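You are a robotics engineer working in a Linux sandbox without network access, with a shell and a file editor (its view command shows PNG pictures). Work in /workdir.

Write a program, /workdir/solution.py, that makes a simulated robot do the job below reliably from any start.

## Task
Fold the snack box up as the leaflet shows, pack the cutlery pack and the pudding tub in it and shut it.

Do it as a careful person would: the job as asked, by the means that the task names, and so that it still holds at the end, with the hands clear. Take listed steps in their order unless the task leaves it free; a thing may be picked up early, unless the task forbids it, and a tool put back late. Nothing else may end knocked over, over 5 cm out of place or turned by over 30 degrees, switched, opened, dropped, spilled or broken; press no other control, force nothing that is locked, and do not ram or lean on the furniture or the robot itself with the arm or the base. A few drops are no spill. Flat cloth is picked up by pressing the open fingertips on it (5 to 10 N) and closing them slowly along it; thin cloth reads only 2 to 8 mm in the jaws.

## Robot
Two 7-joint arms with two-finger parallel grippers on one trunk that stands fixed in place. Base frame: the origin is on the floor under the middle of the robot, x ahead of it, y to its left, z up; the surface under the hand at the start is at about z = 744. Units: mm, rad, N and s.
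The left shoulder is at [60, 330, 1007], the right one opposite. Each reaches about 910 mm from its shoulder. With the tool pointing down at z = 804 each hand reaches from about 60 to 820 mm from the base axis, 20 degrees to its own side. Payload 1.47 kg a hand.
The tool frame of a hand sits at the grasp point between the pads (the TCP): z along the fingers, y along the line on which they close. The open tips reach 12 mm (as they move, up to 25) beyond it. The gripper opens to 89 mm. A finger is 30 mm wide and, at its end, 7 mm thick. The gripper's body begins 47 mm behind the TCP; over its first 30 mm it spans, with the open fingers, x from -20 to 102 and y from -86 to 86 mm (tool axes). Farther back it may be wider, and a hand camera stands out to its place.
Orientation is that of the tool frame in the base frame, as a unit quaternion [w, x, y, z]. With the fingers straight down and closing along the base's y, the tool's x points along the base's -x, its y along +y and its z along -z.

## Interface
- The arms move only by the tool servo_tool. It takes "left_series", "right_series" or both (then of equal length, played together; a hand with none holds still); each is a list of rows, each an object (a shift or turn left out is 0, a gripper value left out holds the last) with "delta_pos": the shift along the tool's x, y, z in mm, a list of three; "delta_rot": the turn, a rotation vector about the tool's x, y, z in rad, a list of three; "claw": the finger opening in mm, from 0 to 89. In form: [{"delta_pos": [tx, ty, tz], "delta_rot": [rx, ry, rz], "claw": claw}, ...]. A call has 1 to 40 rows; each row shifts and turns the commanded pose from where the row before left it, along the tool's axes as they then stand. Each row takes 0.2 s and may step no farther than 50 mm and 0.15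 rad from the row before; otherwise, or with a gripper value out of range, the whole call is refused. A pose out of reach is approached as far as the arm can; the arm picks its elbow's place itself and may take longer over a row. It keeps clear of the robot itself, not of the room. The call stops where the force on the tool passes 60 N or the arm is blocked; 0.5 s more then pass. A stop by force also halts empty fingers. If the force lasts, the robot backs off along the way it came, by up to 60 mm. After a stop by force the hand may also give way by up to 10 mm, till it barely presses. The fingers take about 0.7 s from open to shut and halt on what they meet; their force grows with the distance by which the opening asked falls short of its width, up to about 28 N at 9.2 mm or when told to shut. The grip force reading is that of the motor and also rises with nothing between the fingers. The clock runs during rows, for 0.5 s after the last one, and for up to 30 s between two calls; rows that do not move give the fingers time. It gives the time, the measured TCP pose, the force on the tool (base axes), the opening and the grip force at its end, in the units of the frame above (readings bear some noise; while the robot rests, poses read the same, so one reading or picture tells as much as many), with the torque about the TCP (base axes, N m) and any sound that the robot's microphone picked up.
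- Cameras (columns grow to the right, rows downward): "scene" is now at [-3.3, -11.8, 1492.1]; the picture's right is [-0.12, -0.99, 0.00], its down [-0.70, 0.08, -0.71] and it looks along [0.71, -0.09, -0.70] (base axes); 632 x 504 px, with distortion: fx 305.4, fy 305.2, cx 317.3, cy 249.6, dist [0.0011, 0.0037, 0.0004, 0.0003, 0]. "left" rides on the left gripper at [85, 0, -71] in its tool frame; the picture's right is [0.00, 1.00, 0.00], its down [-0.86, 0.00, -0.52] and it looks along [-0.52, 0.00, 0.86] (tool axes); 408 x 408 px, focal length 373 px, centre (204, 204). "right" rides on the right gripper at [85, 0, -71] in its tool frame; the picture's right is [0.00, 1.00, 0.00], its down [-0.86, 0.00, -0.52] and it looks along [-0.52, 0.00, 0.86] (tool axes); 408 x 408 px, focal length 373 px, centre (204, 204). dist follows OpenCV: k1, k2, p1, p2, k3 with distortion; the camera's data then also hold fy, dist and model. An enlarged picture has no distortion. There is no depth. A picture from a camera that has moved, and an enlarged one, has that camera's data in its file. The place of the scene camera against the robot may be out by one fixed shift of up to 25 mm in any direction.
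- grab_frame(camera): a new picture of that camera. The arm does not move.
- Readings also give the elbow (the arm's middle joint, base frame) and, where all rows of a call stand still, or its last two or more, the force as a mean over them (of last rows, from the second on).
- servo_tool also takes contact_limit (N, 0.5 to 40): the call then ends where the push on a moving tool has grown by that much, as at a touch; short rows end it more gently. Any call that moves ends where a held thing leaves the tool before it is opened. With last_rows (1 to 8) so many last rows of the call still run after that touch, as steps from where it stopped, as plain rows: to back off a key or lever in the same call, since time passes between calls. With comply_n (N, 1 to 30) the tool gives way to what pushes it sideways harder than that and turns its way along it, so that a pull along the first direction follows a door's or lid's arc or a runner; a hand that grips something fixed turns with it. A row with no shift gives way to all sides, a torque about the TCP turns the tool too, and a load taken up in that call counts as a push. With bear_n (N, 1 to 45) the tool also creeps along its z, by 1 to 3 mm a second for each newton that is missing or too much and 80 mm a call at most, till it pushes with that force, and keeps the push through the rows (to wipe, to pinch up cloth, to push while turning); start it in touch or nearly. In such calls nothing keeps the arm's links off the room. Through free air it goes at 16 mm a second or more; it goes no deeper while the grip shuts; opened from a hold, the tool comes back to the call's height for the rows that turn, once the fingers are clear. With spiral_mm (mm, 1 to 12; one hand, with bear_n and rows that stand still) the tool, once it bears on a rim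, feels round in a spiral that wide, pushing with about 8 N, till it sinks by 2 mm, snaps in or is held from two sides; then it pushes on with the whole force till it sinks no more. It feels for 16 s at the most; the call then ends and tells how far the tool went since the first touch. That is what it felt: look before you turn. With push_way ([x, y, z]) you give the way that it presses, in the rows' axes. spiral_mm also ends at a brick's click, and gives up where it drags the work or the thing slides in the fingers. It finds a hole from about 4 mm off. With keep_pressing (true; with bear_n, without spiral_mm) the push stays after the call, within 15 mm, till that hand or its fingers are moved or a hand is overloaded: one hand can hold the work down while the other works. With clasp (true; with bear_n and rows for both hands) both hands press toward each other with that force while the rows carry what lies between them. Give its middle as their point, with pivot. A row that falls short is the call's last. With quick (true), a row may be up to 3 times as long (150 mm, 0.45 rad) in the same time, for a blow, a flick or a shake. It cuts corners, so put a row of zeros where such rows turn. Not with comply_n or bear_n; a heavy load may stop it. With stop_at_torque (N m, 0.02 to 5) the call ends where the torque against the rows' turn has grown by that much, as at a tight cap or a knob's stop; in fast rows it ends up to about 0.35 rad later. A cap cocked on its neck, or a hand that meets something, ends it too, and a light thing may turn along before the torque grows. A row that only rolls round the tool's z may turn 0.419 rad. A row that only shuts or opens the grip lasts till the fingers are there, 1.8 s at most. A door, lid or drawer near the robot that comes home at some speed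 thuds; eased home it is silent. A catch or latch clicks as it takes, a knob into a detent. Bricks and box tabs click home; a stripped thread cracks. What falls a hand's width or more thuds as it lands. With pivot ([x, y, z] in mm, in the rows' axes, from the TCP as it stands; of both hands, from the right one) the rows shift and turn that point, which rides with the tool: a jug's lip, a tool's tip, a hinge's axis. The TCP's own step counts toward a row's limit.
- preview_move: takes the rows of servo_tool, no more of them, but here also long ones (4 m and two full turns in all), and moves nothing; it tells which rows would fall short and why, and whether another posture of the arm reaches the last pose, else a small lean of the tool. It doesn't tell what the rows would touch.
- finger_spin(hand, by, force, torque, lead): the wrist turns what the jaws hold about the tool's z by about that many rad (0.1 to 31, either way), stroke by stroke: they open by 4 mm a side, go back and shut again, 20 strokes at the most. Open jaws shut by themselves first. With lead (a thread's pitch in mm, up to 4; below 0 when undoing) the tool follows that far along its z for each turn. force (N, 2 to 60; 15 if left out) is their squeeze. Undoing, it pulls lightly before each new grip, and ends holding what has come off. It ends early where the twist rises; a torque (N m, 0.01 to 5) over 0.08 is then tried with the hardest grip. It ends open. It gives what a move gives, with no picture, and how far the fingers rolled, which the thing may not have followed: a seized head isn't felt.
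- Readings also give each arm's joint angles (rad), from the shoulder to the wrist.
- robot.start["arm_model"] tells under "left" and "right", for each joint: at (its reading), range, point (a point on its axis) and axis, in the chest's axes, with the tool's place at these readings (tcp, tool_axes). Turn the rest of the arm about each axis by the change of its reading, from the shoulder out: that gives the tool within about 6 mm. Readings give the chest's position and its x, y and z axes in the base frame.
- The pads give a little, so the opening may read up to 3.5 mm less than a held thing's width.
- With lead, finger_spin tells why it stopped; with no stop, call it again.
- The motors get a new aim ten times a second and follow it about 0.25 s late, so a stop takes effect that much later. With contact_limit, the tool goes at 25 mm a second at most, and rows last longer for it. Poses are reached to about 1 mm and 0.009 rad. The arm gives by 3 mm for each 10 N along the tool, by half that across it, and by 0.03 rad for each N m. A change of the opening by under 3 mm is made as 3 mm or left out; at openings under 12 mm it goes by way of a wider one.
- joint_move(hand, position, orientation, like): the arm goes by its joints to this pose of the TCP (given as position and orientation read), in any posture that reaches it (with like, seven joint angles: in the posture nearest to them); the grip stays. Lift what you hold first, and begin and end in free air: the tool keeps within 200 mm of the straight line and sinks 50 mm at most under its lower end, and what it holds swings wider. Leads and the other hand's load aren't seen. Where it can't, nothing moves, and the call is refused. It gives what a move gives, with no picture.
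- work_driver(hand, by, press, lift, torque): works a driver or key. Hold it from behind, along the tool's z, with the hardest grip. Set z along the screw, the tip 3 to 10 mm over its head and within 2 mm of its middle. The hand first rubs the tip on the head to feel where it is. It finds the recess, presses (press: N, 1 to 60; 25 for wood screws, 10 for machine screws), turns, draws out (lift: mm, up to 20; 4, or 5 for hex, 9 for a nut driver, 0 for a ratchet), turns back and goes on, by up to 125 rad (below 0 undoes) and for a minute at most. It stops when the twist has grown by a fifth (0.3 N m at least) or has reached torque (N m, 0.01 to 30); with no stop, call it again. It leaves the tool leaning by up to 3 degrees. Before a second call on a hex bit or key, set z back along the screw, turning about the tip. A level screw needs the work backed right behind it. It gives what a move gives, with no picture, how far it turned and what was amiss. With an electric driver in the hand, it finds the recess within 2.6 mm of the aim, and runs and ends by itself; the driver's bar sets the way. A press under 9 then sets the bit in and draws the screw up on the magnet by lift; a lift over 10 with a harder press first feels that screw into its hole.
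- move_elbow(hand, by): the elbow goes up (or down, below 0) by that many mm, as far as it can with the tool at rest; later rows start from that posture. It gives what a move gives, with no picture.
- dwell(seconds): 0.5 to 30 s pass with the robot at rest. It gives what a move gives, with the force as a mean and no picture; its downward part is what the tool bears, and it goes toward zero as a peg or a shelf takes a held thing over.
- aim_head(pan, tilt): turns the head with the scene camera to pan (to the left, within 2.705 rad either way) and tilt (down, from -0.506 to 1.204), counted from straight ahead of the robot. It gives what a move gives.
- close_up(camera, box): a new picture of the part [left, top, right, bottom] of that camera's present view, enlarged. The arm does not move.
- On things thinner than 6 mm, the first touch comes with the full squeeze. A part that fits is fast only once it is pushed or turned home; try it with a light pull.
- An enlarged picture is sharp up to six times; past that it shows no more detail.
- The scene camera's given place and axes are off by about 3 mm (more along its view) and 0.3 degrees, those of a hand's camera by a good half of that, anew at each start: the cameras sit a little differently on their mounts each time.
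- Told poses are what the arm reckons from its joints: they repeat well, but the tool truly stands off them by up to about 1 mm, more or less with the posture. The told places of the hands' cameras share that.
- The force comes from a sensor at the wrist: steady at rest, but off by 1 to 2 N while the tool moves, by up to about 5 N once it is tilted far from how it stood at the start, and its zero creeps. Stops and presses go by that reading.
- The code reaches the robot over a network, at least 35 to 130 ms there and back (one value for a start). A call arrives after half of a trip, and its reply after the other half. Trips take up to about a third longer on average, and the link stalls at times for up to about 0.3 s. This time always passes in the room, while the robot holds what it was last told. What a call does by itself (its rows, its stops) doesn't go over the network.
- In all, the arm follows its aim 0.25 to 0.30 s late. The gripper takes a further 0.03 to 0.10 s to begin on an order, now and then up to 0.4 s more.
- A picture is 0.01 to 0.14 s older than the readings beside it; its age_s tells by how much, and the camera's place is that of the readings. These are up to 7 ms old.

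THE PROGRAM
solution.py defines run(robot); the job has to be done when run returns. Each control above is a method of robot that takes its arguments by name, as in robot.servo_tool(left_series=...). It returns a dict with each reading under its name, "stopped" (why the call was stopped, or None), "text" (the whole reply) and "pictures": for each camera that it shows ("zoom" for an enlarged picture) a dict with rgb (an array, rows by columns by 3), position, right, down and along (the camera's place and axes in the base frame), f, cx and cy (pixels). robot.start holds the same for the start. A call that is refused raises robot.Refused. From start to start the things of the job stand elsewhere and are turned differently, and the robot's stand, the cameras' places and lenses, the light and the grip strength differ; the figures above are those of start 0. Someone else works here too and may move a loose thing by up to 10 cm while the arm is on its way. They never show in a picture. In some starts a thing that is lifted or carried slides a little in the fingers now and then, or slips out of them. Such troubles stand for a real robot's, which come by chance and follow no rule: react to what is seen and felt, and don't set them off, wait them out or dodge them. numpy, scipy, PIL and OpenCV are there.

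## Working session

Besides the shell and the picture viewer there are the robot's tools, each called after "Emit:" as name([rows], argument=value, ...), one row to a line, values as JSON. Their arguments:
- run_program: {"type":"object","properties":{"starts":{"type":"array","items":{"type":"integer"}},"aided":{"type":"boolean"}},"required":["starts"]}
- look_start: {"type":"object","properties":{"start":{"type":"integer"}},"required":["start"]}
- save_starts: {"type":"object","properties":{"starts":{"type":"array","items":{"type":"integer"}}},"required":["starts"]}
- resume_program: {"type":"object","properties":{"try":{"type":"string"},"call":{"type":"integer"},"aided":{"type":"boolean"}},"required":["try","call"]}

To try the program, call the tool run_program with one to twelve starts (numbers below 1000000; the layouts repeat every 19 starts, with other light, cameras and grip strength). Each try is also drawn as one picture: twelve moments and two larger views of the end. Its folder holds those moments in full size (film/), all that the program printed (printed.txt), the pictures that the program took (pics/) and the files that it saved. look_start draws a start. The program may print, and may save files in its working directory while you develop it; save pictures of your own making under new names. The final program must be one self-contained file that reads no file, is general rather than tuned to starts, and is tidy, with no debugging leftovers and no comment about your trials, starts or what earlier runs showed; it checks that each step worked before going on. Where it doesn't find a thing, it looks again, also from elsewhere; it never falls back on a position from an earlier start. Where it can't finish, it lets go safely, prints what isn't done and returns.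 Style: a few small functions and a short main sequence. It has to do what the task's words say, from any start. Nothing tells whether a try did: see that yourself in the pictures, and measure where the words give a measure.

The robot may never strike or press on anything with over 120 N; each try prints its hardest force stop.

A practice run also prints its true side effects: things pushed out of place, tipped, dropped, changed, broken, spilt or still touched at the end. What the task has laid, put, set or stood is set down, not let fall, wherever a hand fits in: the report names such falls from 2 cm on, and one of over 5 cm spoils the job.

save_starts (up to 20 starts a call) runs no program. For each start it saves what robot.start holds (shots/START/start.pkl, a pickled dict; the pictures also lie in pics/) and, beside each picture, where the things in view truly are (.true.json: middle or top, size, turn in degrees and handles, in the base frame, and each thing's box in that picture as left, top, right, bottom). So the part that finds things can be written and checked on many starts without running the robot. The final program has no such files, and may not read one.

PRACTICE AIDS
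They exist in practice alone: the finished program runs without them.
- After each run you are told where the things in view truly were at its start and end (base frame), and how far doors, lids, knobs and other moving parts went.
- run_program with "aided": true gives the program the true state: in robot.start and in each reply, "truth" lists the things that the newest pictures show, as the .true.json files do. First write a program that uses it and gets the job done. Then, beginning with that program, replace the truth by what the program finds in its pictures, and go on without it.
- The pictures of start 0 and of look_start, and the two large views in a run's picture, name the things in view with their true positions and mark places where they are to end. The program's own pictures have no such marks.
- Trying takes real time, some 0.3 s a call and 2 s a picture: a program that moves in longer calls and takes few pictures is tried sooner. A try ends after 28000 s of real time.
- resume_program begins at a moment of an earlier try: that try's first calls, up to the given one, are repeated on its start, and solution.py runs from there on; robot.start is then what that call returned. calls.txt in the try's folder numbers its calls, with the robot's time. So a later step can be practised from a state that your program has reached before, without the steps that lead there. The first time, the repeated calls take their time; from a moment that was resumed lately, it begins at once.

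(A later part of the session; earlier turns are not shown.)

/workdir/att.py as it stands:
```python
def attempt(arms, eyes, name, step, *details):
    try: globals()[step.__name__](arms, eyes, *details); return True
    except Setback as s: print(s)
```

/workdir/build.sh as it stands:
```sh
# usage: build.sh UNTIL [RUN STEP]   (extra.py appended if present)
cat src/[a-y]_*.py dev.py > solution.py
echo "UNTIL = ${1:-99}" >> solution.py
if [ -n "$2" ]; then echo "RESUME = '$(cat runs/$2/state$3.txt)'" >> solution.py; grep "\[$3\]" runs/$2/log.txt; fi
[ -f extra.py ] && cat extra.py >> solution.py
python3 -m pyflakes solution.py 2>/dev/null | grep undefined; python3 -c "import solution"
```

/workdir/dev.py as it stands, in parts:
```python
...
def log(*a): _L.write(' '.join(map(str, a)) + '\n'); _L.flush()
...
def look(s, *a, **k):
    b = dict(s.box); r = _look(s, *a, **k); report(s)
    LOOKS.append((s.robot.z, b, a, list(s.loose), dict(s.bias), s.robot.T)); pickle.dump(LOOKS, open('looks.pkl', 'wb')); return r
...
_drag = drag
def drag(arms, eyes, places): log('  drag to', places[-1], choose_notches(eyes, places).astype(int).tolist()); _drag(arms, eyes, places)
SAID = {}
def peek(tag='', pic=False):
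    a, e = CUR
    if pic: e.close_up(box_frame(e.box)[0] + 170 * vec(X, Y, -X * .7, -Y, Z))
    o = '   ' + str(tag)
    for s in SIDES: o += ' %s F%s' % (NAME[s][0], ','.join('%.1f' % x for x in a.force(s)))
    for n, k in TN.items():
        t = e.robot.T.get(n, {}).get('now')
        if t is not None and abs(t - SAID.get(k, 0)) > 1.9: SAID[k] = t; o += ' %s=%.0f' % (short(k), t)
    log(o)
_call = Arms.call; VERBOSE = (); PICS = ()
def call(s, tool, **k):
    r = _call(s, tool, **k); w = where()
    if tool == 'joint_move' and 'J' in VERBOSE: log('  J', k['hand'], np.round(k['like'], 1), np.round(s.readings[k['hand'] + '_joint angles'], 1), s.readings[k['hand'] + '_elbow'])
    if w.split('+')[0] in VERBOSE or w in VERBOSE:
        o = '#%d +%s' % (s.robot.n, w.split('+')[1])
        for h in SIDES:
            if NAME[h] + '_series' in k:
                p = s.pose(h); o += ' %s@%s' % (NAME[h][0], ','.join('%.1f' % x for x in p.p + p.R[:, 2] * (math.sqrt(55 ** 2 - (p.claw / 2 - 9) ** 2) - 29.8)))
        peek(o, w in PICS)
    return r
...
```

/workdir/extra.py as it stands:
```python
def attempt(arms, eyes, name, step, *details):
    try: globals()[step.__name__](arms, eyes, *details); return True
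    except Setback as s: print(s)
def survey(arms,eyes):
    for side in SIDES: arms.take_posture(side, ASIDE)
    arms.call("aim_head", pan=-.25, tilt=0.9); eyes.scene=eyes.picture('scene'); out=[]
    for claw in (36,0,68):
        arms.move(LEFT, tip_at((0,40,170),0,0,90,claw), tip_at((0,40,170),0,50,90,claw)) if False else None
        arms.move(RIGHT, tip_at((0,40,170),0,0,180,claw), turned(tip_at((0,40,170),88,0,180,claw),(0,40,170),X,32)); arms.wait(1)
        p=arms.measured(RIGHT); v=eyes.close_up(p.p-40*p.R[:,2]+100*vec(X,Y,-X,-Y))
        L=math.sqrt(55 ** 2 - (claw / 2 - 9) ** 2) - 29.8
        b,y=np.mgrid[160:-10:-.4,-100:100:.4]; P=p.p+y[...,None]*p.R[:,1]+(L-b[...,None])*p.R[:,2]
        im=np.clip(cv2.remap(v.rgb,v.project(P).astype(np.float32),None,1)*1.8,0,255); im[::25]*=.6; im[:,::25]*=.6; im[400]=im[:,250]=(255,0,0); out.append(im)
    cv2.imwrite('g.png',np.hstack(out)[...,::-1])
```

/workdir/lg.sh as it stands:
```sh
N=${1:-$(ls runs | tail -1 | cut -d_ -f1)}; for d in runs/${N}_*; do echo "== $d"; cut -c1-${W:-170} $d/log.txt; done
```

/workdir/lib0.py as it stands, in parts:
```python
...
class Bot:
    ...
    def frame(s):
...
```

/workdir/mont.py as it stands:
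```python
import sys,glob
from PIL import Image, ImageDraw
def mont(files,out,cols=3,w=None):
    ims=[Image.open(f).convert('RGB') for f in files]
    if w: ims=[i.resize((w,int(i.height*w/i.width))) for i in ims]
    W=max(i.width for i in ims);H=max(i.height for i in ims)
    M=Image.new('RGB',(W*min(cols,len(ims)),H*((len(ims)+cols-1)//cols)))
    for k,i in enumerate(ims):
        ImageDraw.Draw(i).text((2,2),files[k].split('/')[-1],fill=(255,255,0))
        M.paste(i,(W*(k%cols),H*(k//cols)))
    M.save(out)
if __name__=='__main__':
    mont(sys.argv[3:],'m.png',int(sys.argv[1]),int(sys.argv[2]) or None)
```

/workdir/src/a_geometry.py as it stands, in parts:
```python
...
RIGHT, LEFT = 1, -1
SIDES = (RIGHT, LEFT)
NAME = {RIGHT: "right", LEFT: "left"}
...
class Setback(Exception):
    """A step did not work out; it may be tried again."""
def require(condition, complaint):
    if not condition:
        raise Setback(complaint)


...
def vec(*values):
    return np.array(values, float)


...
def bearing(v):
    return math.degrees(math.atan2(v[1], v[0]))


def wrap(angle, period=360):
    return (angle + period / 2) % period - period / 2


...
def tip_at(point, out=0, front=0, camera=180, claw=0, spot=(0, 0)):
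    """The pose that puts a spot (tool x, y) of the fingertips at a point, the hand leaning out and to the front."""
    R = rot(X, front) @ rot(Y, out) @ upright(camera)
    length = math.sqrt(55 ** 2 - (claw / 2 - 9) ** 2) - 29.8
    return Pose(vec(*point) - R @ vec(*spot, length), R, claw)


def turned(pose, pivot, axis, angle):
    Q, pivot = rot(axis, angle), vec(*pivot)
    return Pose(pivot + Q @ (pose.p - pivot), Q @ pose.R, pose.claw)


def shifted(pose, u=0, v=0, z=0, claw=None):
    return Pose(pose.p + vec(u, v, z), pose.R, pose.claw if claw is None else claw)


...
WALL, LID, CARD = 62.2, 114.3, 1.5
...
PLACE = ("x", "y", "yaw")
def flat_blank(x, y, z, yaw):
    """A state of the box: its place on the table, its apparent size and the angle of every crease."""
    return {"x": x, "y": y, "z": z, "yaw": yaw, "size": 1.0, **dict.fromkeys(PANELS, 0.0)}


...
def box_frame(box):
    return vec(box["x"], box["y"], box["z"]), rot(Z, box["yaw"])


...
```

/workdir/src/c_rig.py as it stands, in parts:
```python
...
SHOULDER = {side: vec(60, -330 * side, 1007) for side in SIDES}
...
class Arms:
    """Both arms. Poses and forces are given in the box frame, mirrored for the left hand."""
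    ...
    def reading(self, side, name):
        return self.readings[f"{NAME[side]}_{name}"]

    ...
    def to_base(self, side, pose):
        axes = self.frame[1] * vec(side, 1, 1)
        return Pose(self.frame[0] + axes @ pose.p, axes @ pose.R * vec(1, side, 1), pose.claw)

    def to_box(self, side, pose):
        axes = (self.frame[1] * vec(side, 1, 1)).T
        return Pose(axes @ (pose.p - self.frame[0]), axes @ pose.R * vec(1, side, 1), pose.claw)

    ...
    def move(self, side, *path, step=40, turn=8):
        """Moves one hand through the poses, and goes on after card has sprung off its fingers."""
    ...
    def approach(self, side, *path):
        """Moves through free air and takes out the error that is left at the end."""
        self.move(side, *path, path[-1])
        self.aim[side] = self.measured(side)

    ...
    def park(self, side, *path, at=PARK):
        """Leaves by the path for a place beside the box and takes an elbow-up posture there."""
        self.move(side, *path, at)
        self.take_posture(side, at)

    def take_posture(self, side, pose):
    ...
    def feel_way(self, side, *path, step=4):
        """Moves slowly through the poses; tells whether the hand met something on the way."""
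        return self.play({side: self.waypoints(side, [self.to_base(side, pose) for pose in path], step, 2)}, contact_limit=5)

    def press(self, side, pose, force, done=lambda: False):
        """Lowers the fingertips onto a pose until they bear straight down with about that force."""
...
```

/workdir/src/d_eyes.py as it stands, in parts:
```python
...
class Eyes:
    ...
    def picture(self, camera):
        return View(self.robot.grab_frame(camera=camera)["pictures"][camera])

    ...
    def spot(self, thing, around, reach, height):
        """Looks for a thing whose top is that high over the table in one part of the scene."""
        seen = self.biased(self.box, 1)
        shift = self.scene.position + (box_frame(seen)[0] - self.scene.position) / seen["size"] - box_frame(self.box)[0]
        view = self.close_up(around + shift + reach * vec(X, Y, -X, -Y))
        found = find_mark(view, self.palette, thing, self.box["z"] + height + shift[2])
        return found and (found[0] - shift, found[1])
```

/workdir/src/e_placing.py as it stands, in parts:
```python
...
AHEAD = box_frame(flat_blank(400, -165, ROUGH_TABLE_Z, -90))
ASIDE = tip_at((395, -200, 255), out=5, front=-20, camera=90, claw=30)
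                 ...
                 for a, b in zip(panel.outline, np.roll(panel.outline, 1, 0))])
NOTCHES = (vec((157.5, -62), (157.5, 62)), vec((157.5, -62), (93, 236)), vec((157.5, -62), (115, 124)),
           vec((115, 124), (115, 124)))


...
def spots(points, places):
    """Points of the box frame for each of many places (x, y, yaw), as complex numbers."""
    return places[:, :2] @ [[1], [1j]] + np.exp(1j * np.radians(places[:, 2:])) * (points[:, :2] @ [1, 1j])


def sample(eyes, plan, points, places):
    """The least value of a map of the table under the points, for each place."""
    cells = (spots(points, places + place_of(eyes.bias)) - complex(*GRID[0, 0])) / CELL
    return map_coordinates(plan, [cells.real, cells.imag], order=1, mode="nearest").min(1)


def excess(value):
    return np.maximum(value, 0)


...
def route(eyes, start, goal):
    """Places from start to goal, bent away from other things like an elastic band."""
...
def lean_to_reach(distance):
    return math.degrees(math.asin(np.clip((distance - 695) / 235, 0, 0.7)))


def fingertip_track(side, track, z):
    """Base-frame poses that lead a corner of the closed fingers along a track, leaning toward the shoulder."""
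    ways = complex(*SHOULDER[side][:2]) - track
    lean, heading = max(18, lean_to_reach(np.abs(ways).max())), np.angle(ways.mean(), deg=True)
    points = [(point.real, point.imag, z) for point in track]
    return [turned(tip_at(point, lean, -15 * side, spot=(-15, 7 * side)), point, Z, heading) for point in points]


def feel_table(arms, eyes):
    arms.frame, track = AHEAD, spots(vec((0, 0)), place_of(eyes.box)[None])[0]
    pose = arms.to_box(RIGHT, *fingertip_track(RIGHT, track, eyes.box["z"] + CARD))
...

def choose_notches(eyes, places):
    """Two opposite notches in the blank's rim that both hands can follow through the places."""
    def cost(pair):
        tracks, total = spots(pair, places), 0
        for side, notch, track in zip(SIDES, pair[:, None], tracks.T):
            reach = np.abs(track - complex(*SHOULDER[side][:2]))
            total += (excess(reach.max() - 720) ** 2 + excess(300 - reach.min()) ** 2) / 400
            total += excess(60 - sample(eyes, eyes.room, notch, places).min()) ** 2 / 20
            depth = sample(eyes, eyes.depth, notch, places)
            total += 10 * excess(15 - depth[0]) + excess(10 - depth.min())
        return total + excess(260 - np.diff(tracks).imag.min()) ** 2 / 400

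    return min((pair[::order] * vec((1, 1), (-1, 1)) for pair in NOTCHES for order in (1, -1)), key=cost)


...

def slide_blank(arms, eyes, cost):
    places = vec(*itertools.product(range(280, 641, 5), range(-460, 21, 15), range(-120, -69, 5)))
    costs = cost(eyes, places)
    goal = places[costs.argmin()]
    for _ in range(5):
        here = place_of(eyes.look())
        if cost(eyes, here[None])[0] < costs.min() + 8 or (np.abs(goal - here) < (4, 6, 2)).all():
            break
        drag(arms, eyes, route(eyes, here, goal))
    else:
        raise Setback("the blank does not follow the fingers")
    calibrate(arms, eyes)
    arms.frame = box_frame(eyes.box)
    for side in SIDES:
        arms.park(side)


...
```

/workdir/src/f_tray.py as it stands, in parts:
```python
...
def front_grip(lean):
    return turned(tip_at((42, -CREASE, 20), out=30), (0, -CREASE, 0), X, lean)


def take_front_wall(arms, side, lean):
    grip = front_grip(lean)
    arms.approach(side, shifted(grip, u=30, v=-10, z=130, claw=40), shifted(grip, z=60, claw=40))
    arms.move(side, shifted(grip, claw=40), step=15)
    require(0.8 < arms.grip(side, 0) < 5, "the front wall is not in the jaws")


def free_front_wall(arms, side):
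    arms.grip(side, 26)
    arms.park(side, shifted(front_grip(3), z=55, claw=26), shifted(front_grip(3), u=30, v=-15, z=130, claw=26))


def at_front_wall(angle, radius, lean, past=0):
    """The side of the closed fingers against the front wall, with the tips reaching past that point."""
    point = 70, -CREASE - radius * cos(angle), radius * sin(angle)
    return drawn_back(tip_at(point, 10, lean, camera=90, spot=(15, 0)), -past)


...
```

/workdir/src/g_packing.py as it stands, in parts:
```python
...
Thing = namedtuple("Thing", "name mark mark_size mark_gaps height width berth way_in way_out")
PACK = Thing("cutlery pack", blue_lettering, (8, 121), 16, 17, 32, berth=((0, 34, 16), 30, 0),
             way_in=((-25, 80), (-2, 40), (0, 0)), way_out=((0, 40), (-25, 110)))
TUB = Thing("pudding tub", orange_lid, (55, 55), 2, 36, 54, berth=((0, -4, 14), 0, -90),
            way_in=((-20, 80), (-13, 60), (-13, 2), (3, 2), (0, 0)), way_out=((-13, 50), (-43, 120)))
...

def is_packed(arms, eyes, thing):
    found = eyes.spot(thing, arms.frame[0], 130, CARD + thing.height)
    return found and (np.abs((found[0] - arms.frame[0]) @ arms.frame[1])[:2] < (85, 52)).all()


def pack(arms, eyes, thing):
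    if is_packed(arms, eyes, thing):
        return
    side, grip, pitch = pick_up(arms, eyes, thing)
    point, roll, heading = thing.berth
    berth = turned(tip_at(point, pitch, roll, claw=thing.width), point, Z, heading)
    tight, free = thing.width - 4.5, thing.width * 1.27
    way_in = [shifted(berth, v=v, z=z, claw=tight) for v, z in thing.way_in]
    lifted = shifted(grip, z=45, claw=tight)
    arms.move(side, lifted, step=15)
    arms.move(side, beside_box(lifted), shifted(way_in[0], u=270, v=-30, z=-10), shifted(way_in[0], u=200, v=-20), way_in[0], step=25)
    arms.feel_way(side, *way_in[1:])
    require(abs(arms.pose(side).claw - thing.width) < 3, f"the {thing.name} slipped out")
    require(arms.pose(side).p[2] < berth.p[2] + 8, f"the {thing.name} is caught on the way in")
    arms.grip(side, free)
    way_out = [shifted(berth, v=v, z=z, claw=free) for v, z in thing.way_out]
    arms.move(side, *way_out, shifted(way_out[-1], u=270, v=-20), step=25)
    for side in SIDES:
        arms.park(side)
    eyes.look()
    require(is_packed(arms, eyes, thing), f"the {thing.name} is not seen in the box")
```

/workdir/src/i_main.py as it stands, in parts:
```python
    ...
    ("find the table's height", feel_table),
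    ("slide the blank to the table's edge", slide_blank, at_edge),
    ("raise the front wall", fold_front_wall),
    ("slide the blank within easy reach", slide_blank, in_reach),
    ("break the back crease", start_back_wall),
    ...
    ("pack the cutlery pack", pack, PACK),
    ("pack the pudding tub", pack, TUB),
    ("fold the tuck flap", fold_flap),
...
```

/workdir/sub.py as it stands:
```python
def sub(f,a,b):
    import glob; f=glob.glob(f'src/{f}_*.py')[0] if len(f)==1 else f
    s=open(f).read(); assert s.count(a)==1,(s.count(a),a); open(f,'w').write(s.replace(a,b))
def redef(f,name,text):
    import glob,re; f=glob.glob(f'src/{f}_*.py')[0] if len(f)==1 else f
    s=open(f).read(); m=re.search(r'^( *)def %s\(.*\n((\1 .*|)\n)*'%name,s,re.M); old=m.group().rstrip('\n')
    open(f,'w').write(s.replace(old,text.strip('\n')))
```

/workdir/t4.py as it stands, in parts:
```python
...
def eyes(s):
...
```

View /workdir/runs/064_start10/g.png

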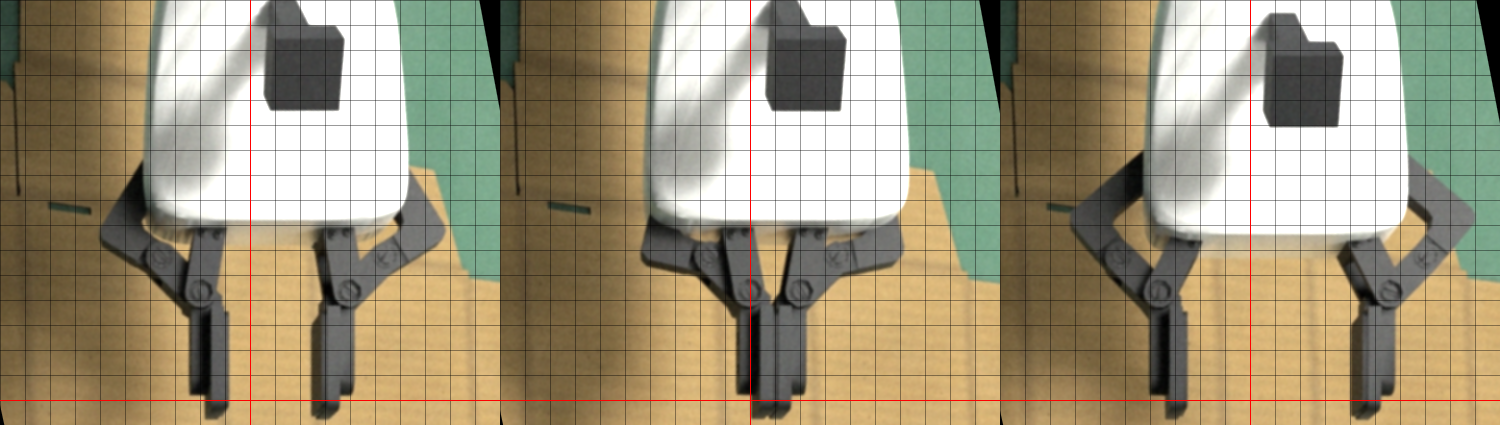

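```bash
cd /workdir && python3 - <<'E'
from sub import *
sub('dev.py',"        peek(o, w in PICS)","        if 'E' in VERBOSE: o += ' E%s J%s' % (np.round(s.reading(LEFT, 'elbow')), np.round(s.reading(LEFT, 'joint angles'), 1))\n        peek(o, w in PICS)")
E
cat att.py - > extra.py <<'E'
VERBOSE=('drag','E')
E
sh build.sh 2 062_start13 2; cat kin.py | head -40
```

```text
#16 t=41 [2] slide the blank to the table's edge
JP=A((60,0,0),(60,0,0),(60,0,293),(112.5,0,293),(35,0,635.5),(35,0,635.5),(-40.9,0,732.5),(-40.9,0,882.3))
LO=A(-3.054,-2.025,-3.054,-.052,-3.054,-1.658,-3.054); HI=A(3.054,2.059,3.054,3.159,3.054,3.107,3.054)
def fk(s,q):
    R=np.eye(3); p=JP[0]+A(0,-330*s,1007); pts=[]; axes=[]
    for i in range(7):
        c,n=math.cos(q[i]),math.sin(q[i]); pts.append(p)
        if i%2: axes.append(R[:,1]); R=R@A((c,0,n),(0,1,0),(-n,0,c))
        else: axes.append(s*R[:,2]); R=R@A((c,-s*n,0),(s*n,c,0),(0,0,1))
        p=p+R@(JP[i+1]-JP[i])
    axes=np.array(axes); pts=np.array(pts)
    return p,R*A(-1,-1,1),np.vstack([np.cross(axes,p-pts).T/300,axes.T]),pts
def err6(p,R,g):
    return np.r_[(g[0]-p)/300,Rot.from_matrix(g[1]@R.T).as_rotvec()]
def ik(s,g):
    d=g[0]-247*g[1][:,2]-A(60,-330*s,0); az=math.atan2(d[1],d[0]); h='right' if s>0 else 'left'
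    q=A(s*az,.5,0,1.9,0,.75,s*(az-split(g[1],h)[2])); q0=q.copy()
    for i in range(80):
        p,R,J,_=fk(s,q); e=err6(p,R,g); Ji=J.T@np.linalg.inv(J@J.T+1e-3*np.eye(6))
        pull=A(q0[0]-q[0],0,-q[2],0,-q[4],0,0)*(.15 if i<70 else 0)
        dq=Ji@e+pull-Ji@J@pull; q=np.clip(q+dq*min(1,.25/np.abs(dq).max()),LO,HI)
    return q,np.linalg.norm(e)*300
def repose(b,s,pose):
    g=W(b,s,pose); q,e=ik(s,g); x,y,z,w=Rot.from_matrix(g[1]).as_quat()
    r=b.note(b.r.joint_move(hand=HAND[s],position=g[0].tolist(),orientation=[w,x,y,z],like=q.tolist())); b.cmd[HAND[s]]=g[:2]
    print('repose',q.round(2),round(e,1),r[HAND[s]+'_joint angles'],r['stopped'])
```

Emit:
resume_program(try="062_start13", call=16)

```text
start 13: the program ran to its end; ended at 81 s after 18 calls; force stops 0; side effects: none; picture: runs/065_start13/film.png
truly, at the start (base frame, mm): snack box middle [571.0, -302.0, 734.0], turned -168.0 degrees; cutlery pack middle [478.0, 179.0, 750.0], turned -108.0 degrees; snack box inside top [572.0, -306.0, 735.0], turned -168.0 degrees; pudding tub middle [518.0, 48.0, 759.0], turned 164.0 degrees; white kitchen board middle [507.0, 134.0, 737.0], turned 164.0 degrees; snack box right inner wall middle [377.0, -342.0, 734.0], turned to -0.0 degrees (shut 90.0, open 0.0); snack box right wall top middle [409.0, -335.0, 734.0], turned to -0.0 degrees (shut 90.0, open 0.0); snack box right front ear middle [432.0, -241.0, 734.0], turned to -0.0 degrees (shut 90.0, open 0.0); snack box right outer wall middle [442.0, -329.0, 734.0], turned to -0.0 degrees (shut 90.0, open 0.0); snack box right back ear middle [467.0, -413.0, 734.0], turned to 0.0 degrees (shut 90.0, open 0.0); snack box front wall middle [553.0, -215.0, 734.0], turned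 to 0.0 degrees (shut 90.0, open 0.0); snack box right lid wing middle [494.0, -501.0, 734.0], turned to 0.0 degrees (shut 90.0, open 0.0); snack box back wall middle [589.0, -390.0, 734.0], turned to -0.0 degrees (shut 90.0, open 0.0)
truly, at the end (base frame, mm): snack box middle [567.0, -297.0, 735.0], turned -165.0 degrees; cutlery pack middle [478.0, 179.0, 750.0], turned -108.0 degrees; snack box inside top [568.0, -301.0, 736.0], turned -165.0 degrees; pudding tub middle [518.0, 48.0, 759.0], turned 164.0 degrees; white kitchen board middle [507.0, 134.0, 737.0], turned 164.0 degrees; snack box right front ear middle [423.0, -246.0, 735.0], turned to 0.0 degrees (shut 90.0, open 0.0); snack box front wall middle [543.0, -211.0, 735.0], turned to -0.1 degrees (shut 90.0, open 0.0); snack box right wall top middle [407.0, -341.0, 735.0], turned to 0.0 degrees (shut 90.0, open 0.0); snack box right outer wall middle [439.0, -333.0, 735.0], turned to 0.0 degrees (shut 90.0, open 0.0); snack box right inner wall middle [376.0, -350.0, 735.0], turned to 0.0 degrees (shut 90.0, open 0.0); snack box right back ear middle [470.0, -415.0, 735.0], turned to 0.0 degrees (shut 90.0, open 0.0); snack box right lid wing middle [503.0, -501.0, 735.0], turned to 0.1 degrees (shut 90.0, open 0.0); snack box left front ear middle [663.0, -180.0, 735.0], turned to 0.0 degrees (shut 90.0, open 0.0)
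truly, parts that move: snack box right inner wall turns from 90 (shut) to 0 (open) degrees: -0 at the start, -0 to -0 on the way, 0 at the end; snack box right wall top turns from 90 (shut) to 0 (open) degrees: -0 at the start, -0 to -0 on the way, 0 at the end; snack box right front ear turns from 90 (shut) to 0 (open) degrees: -0 at the start, -0 to -0 on the way, 0 at the end; snack box right outer wall turns from 90 (shut) to 0 (open) degrees: -0 at the start, -0 to -0 on the way, 0 at the end; snack box right back ear turns from 90 (shut) to 0 (open) degrees: 0 at the start, 0 to 0 on the way, 0 at the end; snack box front wall turns from 90 (shut) to 0 (open) degrees: 0 at the start, -0.1 to 0 on the way, -0.1 at the end; snack box right lid wing turns from 90 (shut) to 0 (open) degrees: 0 at the start, 0 to 0.1 on the way, 0.1 at the end; snack box back wall turns from 90 (shut) to 0 (open) degrees: -0 at the start, -0 to -0 on the way, 0 at the end
stopped in row 6 (left hand): the arm was blocked (forearm on something outside); the commanded pose is now the measured one
```

```bash
cd /workdir && sh lg.sh; python3 mont.py 3 600 runs/065_start13/pics/005_scene.png $(ls runs/065_start13/film/* | tail -1) runs/062_start6/pics/005_scene.png
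```

```text
== runs/065_start13
#16 t=0 [2] slide the blank to the table's edge
  box 571 -302 -168.1
  drag to [ 415. -250. -100.] [[93, 236], [-157, -62]]
   #18 +7 r@416.5,143.0,122.2 E[-113.  375. 1245.] J[ 0.3 -0.8  0.   2.5  0.2  1.7  0.3] r F0.2,1.0,0.9 l F-0.2,-0.0,0.1
   #19 +8 r@386.1,141.8,5.6 E[-113.  375. 1245.] J[ 0.3 -0.8  0.   2.5  0.2  1.7  0.3] r F-0.5,0.9,0.3 l F0.0,-0.2,0.3
   #20 +8 r@387.2,143.5,-3.3 E[-113.  375. 1245.] J[ 0.3 -0.8  0.   2.5  0.2  1.7  0.3] r F-0.3,0.6,0.4 l F-0.1,-0.1,0.3
   #21 +8 r@387.6,143.3,-5.1 E[-113.  375. 1245.] J[ 0.3 -0.8  0.   2.5  0.2  1.7  0.3] r F-0.3,0.4,1.1 l F0.0,-0.2,0.3
   #22 +8 r@388.3,143.5,-6.1 E[-113.  375. 1245.] J[ 0.3 -0.8  0.   2.5  0.2  1.7  0.3] r F0.5,1.2,3.5 l F-0.1,-0.2,0.4
   #23 +8 r@388.3,143.5,-6.1 E[-113.  375. 1245.] J[ 0.3 -0.8  0.   2.5  0.2  1.7  0.3] r F-1.1,0.7,5.9 l F-0.1,-0.1,0.3
   #24 +7 l@-24.5,318.4,129.7 E[ 295.  189. 1122.] J[ 0.5  1.   0.2  1.1  0.3  0.5 -0.4] r F-1.3,0.7,5.7 l F-0.1,-0.0,0.2
   #25 +8 l@-54.7,318.1,13.4 E[ 305.  162. 1027.] J[ 0.6  1.3  0.2  0.8  0.3  0.4 -0.4] r F-1.3,0.5,5.8 l F-0.3,0.5,0.7
   #26 +8 l@-56.0,317.2,0.6 E[ 304.  160. 1016.] J[ 0.6  1.4  0.2  0.7  0.3  0.4 -0.4] r F-1.0,0.8,5.5 l F0.2,-0.1,0.3
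   #27 +8 l@-55.9,317.5,-0.1 E[ 304.  160. 1016.] J[ 0.6  1.4  0.2  0.8  0.3  0.4 -0.4] r F-1.1,0.8,5.4 l F-0.2,-0.0,3.3
   #28 +8 l@-56.0,317.5,-0.2 E[ 304.  160. 1016.] J[ 0.6  1.4  0.2  0.8  0.3  0.4 -0.4] r F-1.2,0.7,5.4 l F0.2,-0.7,4.3
   #29 +8 l@-56.0,317.5,-0.3 E[ 304.  160. 1016.] J[ 0.6  1.4  0.2  0.8  0.3  0.4 -0.4] r F-1.0,1.0,5.3 l F0.8,-1.6,5.5
   #30 +10 r@216.5,247.2,-6.0 l@72.4,-16.1,-0.1 E[ 291.  275. 1187.] J[ 0.1  0.8  0.9  2.5  0.4 -0.7 -0.6] r F3.7,0.1,6.5 l F-2.0,3.2,6.5
   #31 +12 r@213.2,247.7,81.5 l@73.9,-18.4,86.9 E[ 203.  300. 1267.] J[-0.1  0.4  1.1  2.6  0.6 -0.4 -0.4] r F-0.4,0.6,0.2 l F0.2,-0.1,0.0
   #32 +14 r@395.4,-199.3,255.1 E[ 203.  300. 1267.] J[-0.1  0.4  1.1  2.6  0.6 -0.4 -0.4] r F0.1,-0.1,0.1 l F0.2,-0.1,0.3
   #33 +14 E[ 203.  300. 1267.] J[-0.1  0.4  1.1  2.6  0.6 -0.4 -0.4] r F0.5,-0.4,-0.2 l F0.2,-0.2,0.2
  stop#34 drag+14 stopped in row 6 (left hand): the arm was blocked (forearm o
   #34 +14 l@157.5,-82.6,129.4 E[  66.  381. 1300.] J[-1.9  0.3  2.7  2.7  0.3  0.3  0.1] r F0.2,0.1,-0.6 l F0.2,-0.1,0.1
!! stopped in row 6 (left hand): the arm was blocked (forearm on something outside); the commanded pose is now the measured one
  box 571 -302 -168.1
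  bias {'x': 17.8, 'y': -9.2, 'yaw': 0.2, 'size': 0.0}
GAVE UPTraceback (most recent call last):
  File "/workdir/mont.py", line 13, in <module>
    mont(sys.argv[3:],'m.png',int(sys.argv[1]),int(sys.argv[2]) or None)
    ~~~~^^^^^^^^^^^^^^^^^^^^^^^^^^^^^^^^^^^^^^^^^^^^^^^^^^^^^^^^^^^^^^^^
  File "/workdir/mont.py", line 4, in mont
    ims=[Image.open(f).convert('RGB') for f in files]
         ~~~~~~~~~~^^^
    fp = builtins.open(filename, "rb")
FileNotFoundError: [Errno 2] No such file or directory: 'runs/065_start13/pics/005_scene.png'
```

View /workdir/m.png

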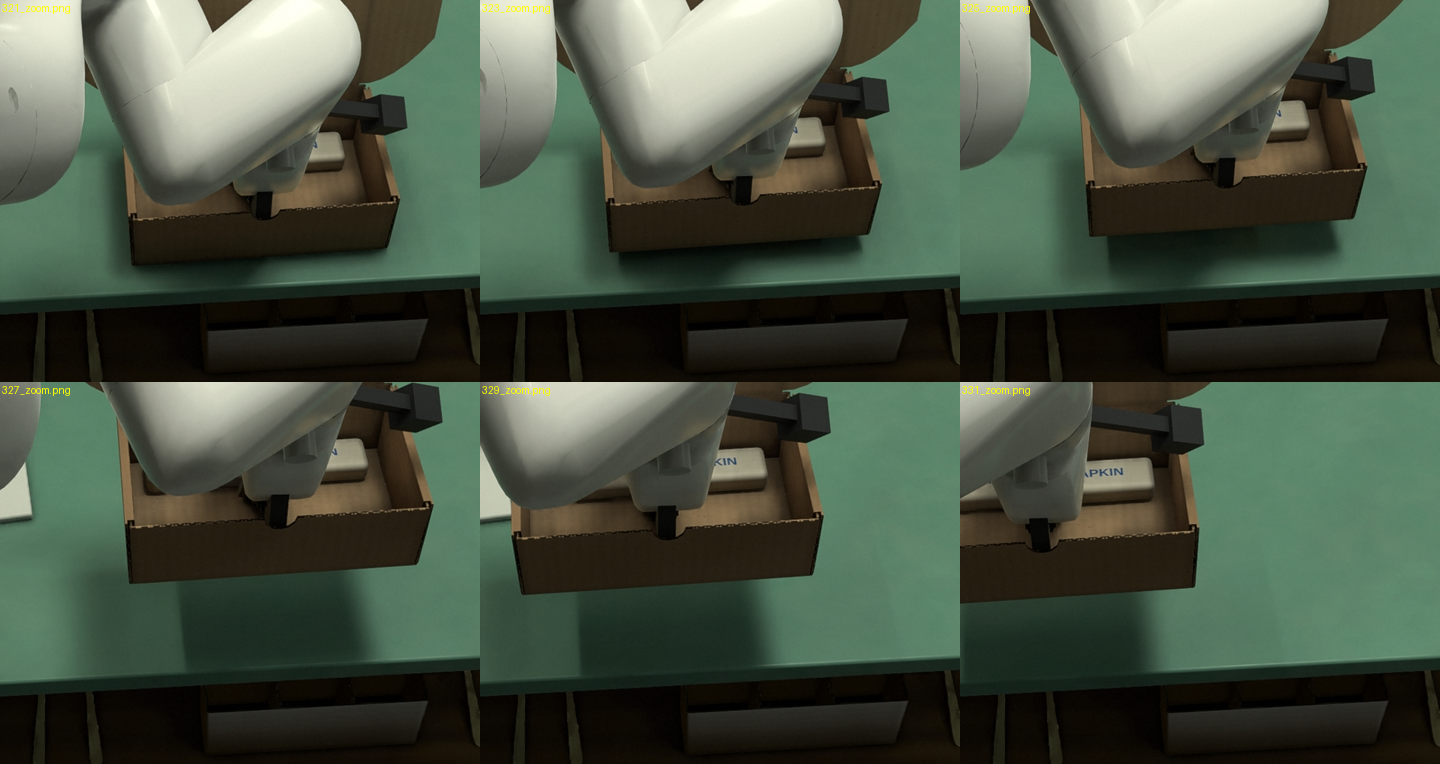

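```bash
cd /workdir && cat att.py - > extra.py <<'E'
_play=Arms.play
def play(s,series,**k):
    if len(series)==2 and len(series[1])>10:
        for i in range(0,15,3):
            _play(s,{h:p[i:i+3] for h,p in series.items()}); peek(i)
            for h in SIDES: CUR[1].picture(NAME[h])
        raise Setback('x')
    return _play(s,series,**k)
Arms.play=play
E
sh build.sh 2 062_start13 2
```

```text
#16 t=41 [2] slide the blank to the table's edge
```

Emit:
resume_program(try="062_start13", call=16)

```text
start 13: the program ran to its end; ended at 66 s after 26 calls; force stops 0; side effects: snack box lid is still touched; picture: runs/066_start13/film.png
truly, at the start (base frame, mm): snack box middle [571.0, -302.0, 734.0], turned -168.0 degrees; cutlery pack middle [478.0, 179.0, 750.0], turned -108.0 degrees; snack box inside top [572.0, -306.0, 735.0], turned -168.0 degrees; pudding tub middle [518.0, 48.0, 759.0], turned 164.0 degrees; white kitchen board middle [507.0, 134.0, 737.0], turned 164.0 degrees; snack box right inner wall middle [377.0, -342.0, 734.0], turned to -0.0 degrees (shut 90.0, open 0.0); snack box right wall top middle [409.0, -335.0, 734.0], turned to -0.0 degrees (shut 90.0, open 0.0); snack box right front ear middle [432.0, -241.0, 734.0], turned to -0.0 degrees (shut 90.0, open 0.0); snack box right outer wall middle [442.0, -329.0, 734.0], turned to -0.0 degrees (shut 90.0, open 0.0); snack box right back ear middle [467.0, -413.0, 734.0], turned to 0.0 degrees (shut 90.0, open 0.0); snack box front wall middle [553.0, -215.0, 734.0], turned to 0.0 degrees (shut 90.0, open 0.0); snack box right lid wing middle [494.0, -501.0, 734.0], turned to 0.0 degrees (shut 90.0, open 0.0); snack box back wall middle [589.0,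 -390.0, 734.0], turned to -0.0 degrees (shut 90.0, open 0.0)
truly, at the end (base frame, mm): snack box middle [564.0, -301.0, 735.0], turned -166.0 degrees; cutlery pack middle [478.0, 179.0, 750.0], turned -108.0 degrees; snack box inside top [565.0, -305.0, 736.0], turned -166.0 degrees; pudding tub middle [518.0, 48.0, 759.0], turned 164.0 degrees; snack box tuck flap middle [630.0, -556.0, 735.0], turned to 0.1 degrees (shut 90.0, open 0.0); snack box lid middle [609.0, -473.0, 734.0], turned to -0.0 degrees (shut 90.0, open 0.0); snack box left front ear middle [663.0, -185.0, 735.0], turned to 0.1 degrees (shut 90.0, open 0.0); snack box front wall middle [542.0, -215.0, 735.0], turned to -0.1 degrees (shut 90.0, open 0.0); snack box right lid wing middle [497.0, -504.0, 735.0], turned to 0.1 degrees (shut 90.0, open 0.0); snack box left outer wall middle [692.0, -268.0, 735.0], turned to -0.0 degrees (shut 90.0, open 0.0); snack box back wall middle [587.0, -388.0, 735.0], turned to 0.0 degrees (shut 90.0, open 0.0); snack box left lid wing middle [721.0, -446.0, 735.0], turned to 0.0 degrees (shut 90.0, open 0.0); snack box left wall top middle [725.0, -260.0, 735.0], turned to 0.0 degrees (shut 90.0, open 0.0); snack box right back ear middle [466.0, -417.0, 735.0], turned to 0.0 degrees (shut 90.0, open 0.0); snack box left inner wall middle [756.0, -251.0, 735.0], turned to 0.0 degrees (shut 90.0, open 0.0); snack box right front ear middle [422.0, -247.0, 735.0], turned to 0.0 degrees (shut 90.0, open 0.0)
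truly, parts that move: snack box right inner wall turns from 90 (shut) to 0 (open) degrees: -0 at the start, -0 to -0 on the way, 0 at the end; snack box right wall top turns from 90 (shut) to 0 (open) degrees: -0 at the start, -0 to -0 on the way, 0 at the end; snack box right front ear turns from 90 (shut) to 0 (open) degrees: -0 at the start, -0 to -0 on the way, 0 at the end; snack box right outer wall turns from 90 (shut) to 0 (open) degrees: -0 at the start, -0 to -0 on the way, 0 at the end; snack box right back ear turns from 90 (shut) to 0 (open) degrees: 0 at the start, 0 to 0 on the way, 0 at the end; snack box front wall turns from 90 (shut) to 0 (open) degrees: 0 at the start, -0.1 to 0 on the way, -0.1 at the end; snack box right lid wing turns from 90 (shut) to 0 (open) degrees: 0 at the start, 0 to 0.1 on the way, 0.1 at the end; snack box back wall turns from 90 (shut) to 0 (open) degrees: -0 at the start, -0 to -0 on the way, 0 at the end
x
```

```bash
cd /workdir && sh lg.sh; python3 mont.py 5 330 runs/066_start13/pics/0[2-9]*right.png runs/066_start13/pics/0[2-9]*left.png; cp m.png m0.png; python3 mont.py 3 560 $(ls runs/062_start13/pics/*scene.png | head -1) $(ls runs/065_start13/film/* | tail -1) $(ls runs/062_start6/pics/*scene.png | head -1)
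```

```text
== runs/066_start13
#16 t=0 [2] slide the blank to the table's edge
  box 571 -302 -168.1
  drag to [ 415. -250. -100.] [[93, 236], [-157, -62]]
   0 r F-0.5,-4.6,7.2 l F-1.1,1.8,3.8
   3 r F-0.4,-3.1,6.6 l F-1.7,1.9,4.5
   6 r F0.2,-3.1,6.5 l F-1.3,2.2,4.5
   9 r F0.9,-2.8,5.4 l F-1.8,2.7,4.0
   12 r F1.8,-2.0,6.1 l F-1.3,2.1,4.3
!! x
  box 571 -302 -168.1
  bias {'x': 17.8, 'y': -9.2, 'yaw': 0.2, 'size': 0.0}
GAVE UP
```

View /workdir/m0.png

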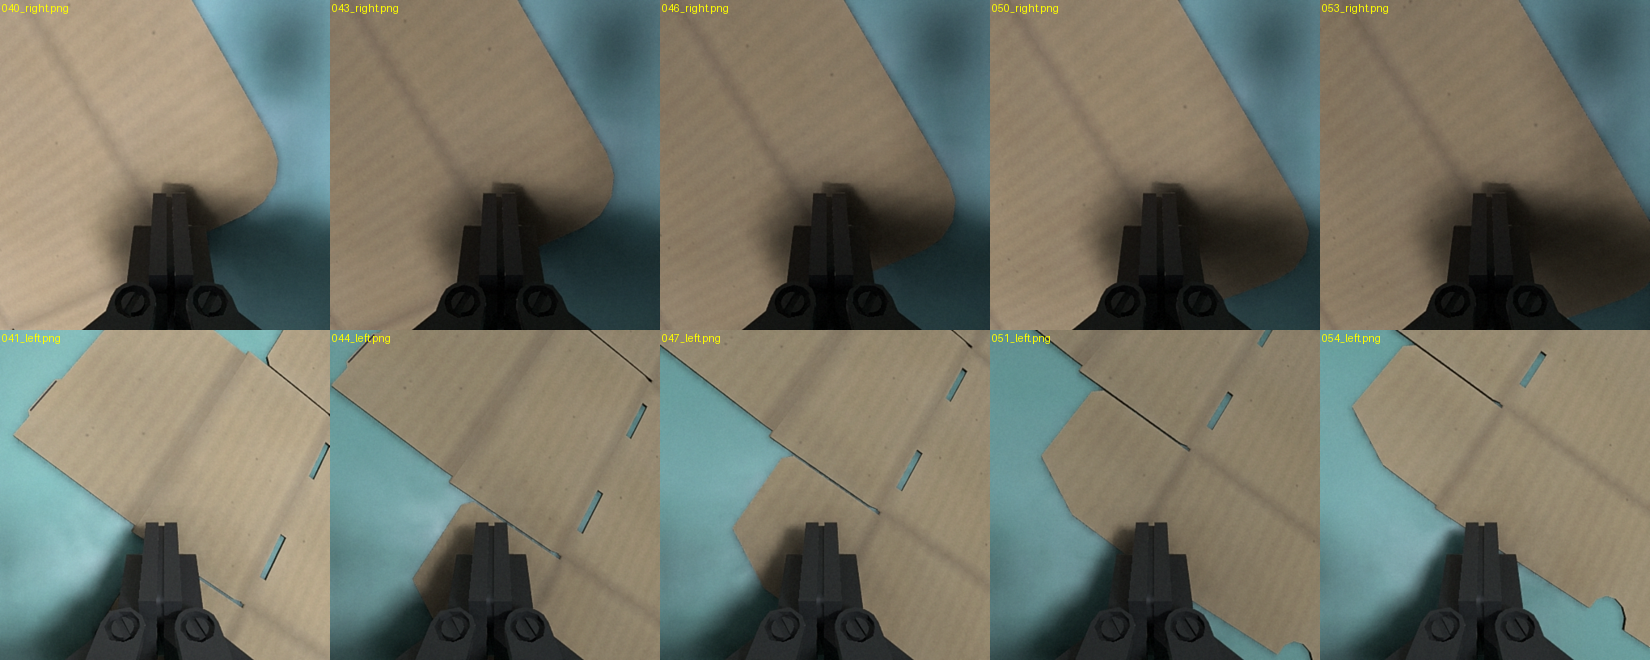

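View /workdir/m.png

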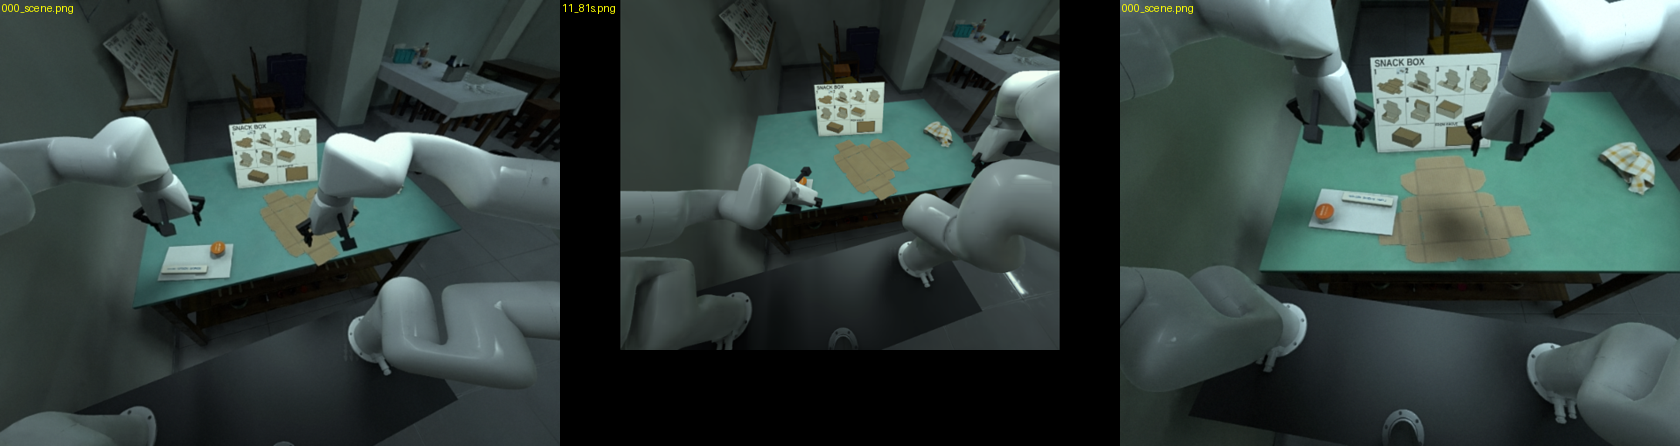

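```bash
cd /workdir && python3 - <<'E'
from sub import *
sub('e','''NOTCHES = (vec((157.5, -62), (157.5, 62)), vec((157.5, -62), (93, 236)), vec((157.5, -62), (115, 124)),
           vec((115, 124), (115, 124)))
''','''NOTCHES = [vec((162.5, v), (-162.5, -v)) for v in (68, -68)]
''')
redef('e','fingertip_track','''
def fingertip_track(side, track, z):
    """Base-frame poses of the closed fingers along a track on the table, leaning toward the shoulder."""
    def pose(point):
        way = SHOULDER[side] - point
        lean = max(30, lean_to_reach(np.linalg.norm(way[:2])))
        return turned(tip_at(point, lean, spot=(-15, 0)), point, Z, bearing(way))

    return [pose(vec(point.real, point.imag, z)) for point in track]
''')
redef('e','choose_notches','''
def choose_notches(eyes, places):
    """Two opposite notches in the blank's rim that both hands can follow through the places."""
    def cost(side, notch):
        reach, depth = np.abs(spots(notch, places) - complex(*SHOULDER[side][:2])), sample(eyes, eyes.depth, notch, places)
        return (excess(reach.max() - 760) + excess(400 - reach.min()) + 10 * excess(15 - depth[0])
                + 3 * excess(10 - depth.min()) + 3 * excess(50 - sample(eyes, eyes.room, notch, places).min()))

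    return min(NOTCHES, key=lambda pair: sum(map(cost, SIDES, pair[:, None]))
               + excess(150 - np.diff(spots(pair, places)).imag.min()))
''')
redef('e','drag','''
def drag(arms, eyes, places):
    """Slides the blank through the places, caged between two fingertips that bear on the table."""
    arms.frame, series = AHEAD, {}
    for side, track in zip(SIDES, spots(choose_notches(eyes, places), places).T):
        track[-1] += 6 * np.exp(1j * np.angle(track[-1] - track[-2]))
        poses = fingertip_track(side, np.linspace(track[:-1], track[1:], 4).T.ravel(), eyes.box["z"])
        first = arms.to_box(side, poses[0])
        arms.take_posture(side, shifted(first, z=140))
        arms.press(side, first, 5)
        series[side] = [shifted(pose, z=arms.aim[side].p[2] - poses[0].p[2]) for pose in poses]
    stopped = arms.play(series)
    require(not stopped, stopped)
    arms.play({side: [shifted(series[side][-1], z=z) for z in (6, 15, 50, 95, 140)] for side in SIDES})
    for side in SIDES:
        arms.take_posture(side, ASIDE)
''')
sub('e','def slide_blank(arms, eyes, cost):','def slide_blank(arms, eyes, slide, cost):')
sub('e','''        drag(arms, eyes, route(eyes, here, goal))
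''','''        slide(arms, eyes, route(eyes, here, goal))
        eyes.box.update(zip(PLACE, goal))
''')
sub('f','''def at_front_wall(''','''def tow(arms, eyes, places):
    """Slides the blank through the places by its standing front wall."""
    take_front_wall(arms, RIGHT, 6)
    grips = []
    for x, y, yaw in places:
        arms.frame = box_frame(flat_blank(x, y, eyes.box["z"], yaw))
        grips.append(arms.to_base(RIGHT, front_grip(6)))
    arms.move(RIGHT, *(arms.to_box(RIGHT, grip) for grip in grips), step=15, turn=4)
    free_front_wall(arms, RIGHT)


def at_front_wall(''')
sub('i','slide_blank, at_edge','slide_blank, drag, at_edge')
sub('i','slide_blank, in_reach','slide_blank, tow, in_reach')
sub('g','''berth=((0, 34, 16), 30, 0),
             way_in=((-25, 80), (-2, 40), (0, 0)), way_out=((0, 40), (-25, 110)))''','''berth=((0, -11, 10), 0),
             way_in=((-15, 85), (0, 60), (0, 0)), way_out=((0, 60), (-15, 110)))''')
sub('g','berth=((0, -4, 14), 0, -90)','berth=((0, -4, 14), -90)')
sub('g','''    point, roll, heading = thing.berth
    berth = turned(tip_at(point, pitch, roll, claw=thing.width), point, Z, heading)''','''    point, heading = thing.berth
    berth = turned(tip_at(point, pitch, claw=thing.width), point, Z, heading)''')
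redef('g','is_packed','''
def place_in_box(arms, eyes, thing):
    """Where a thing lies in the tray (u, v), or None."""
    found = eyes.spot(thing, arms.frame[0], 130, CARD + thing.height)
    if found:
        u, v, _ = (found[0] - arms.frame[0]) @ arms.frame[1]
        if abs(u) < 85 and abs(v) < 52:
            return u, v
    return None
''')
s=open('src/g_packing.py').read().replace('is_packed','place_in_box')
s+='''

def make_room(arms, eyes):
    """Pushes the cutlery pack to the back wall, so that the tub fits in front of it."""
    path = [tip_at((0, v, 12), front=lean) for v, lean in ((-39, 0), (-10, 0), (14, 11))]
    arms.approach(RIGHT, shifted(path[0], u=200, z=130), shifted(path[0], z=110), shifted(path[0], z=60))
    require(not arms.feel_way(RIGHT, path[0]), "there is no gap in front of the cutlery pack")
    arms.feel_way(RIGHT, *path[1:])
    arms.park(RIGHT, path[1], shifted(path[1], z=110), shifted(path[0], u=200, z=130))
    eyes.look()
    place = place_in_box(arms, eyes, PACK)
    require(place and place[1] > 28, "the cutlery pack is not at the back")
'''
open('src/g_packing.py','w').write(s)
sub('i','''    ("pack the pudding''','''    ("make room for the tub", make_room),
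    ("pack the pudding''')
sub('dev.py',"SAID = {}","""_pib = place_in_box
def place_in_box(a, e, t):
    r = _pib(a, e, t); T = e.robot.T.get(t.name)
    if r or T: log('  in box', r and np.round(r), T and np.round((T['centre'] - a.frame[0]) @ a.frame[1]), T and round(wrap(T['yaw'] - e.box['yaw'], 180)))
    return r
SAID = {}""")
sub('dev.py',"for v in eyes","for v in eyes") if False else None
E
rm extra.py; sh build.sh; cat > l.sh <<'E'
sh lg.sh $1 | grep -v -e bias -e 'find the' -e 'held thing' -e 'click, click' | sed -E 's/ [LR][fb]e=(0\/-[0-9]|90\/9[0-9])//g; s/; the comm.*//; s/^(#[0-9]+) t=[0-9]+ (\[[0-9]+\]).*/\1\2/; s/ z-?[0-9.]+ / /' | awk '/^#[0-9]+\[/{printf "%s",$0; next}{print}'
E
```

```text
(no output)
```

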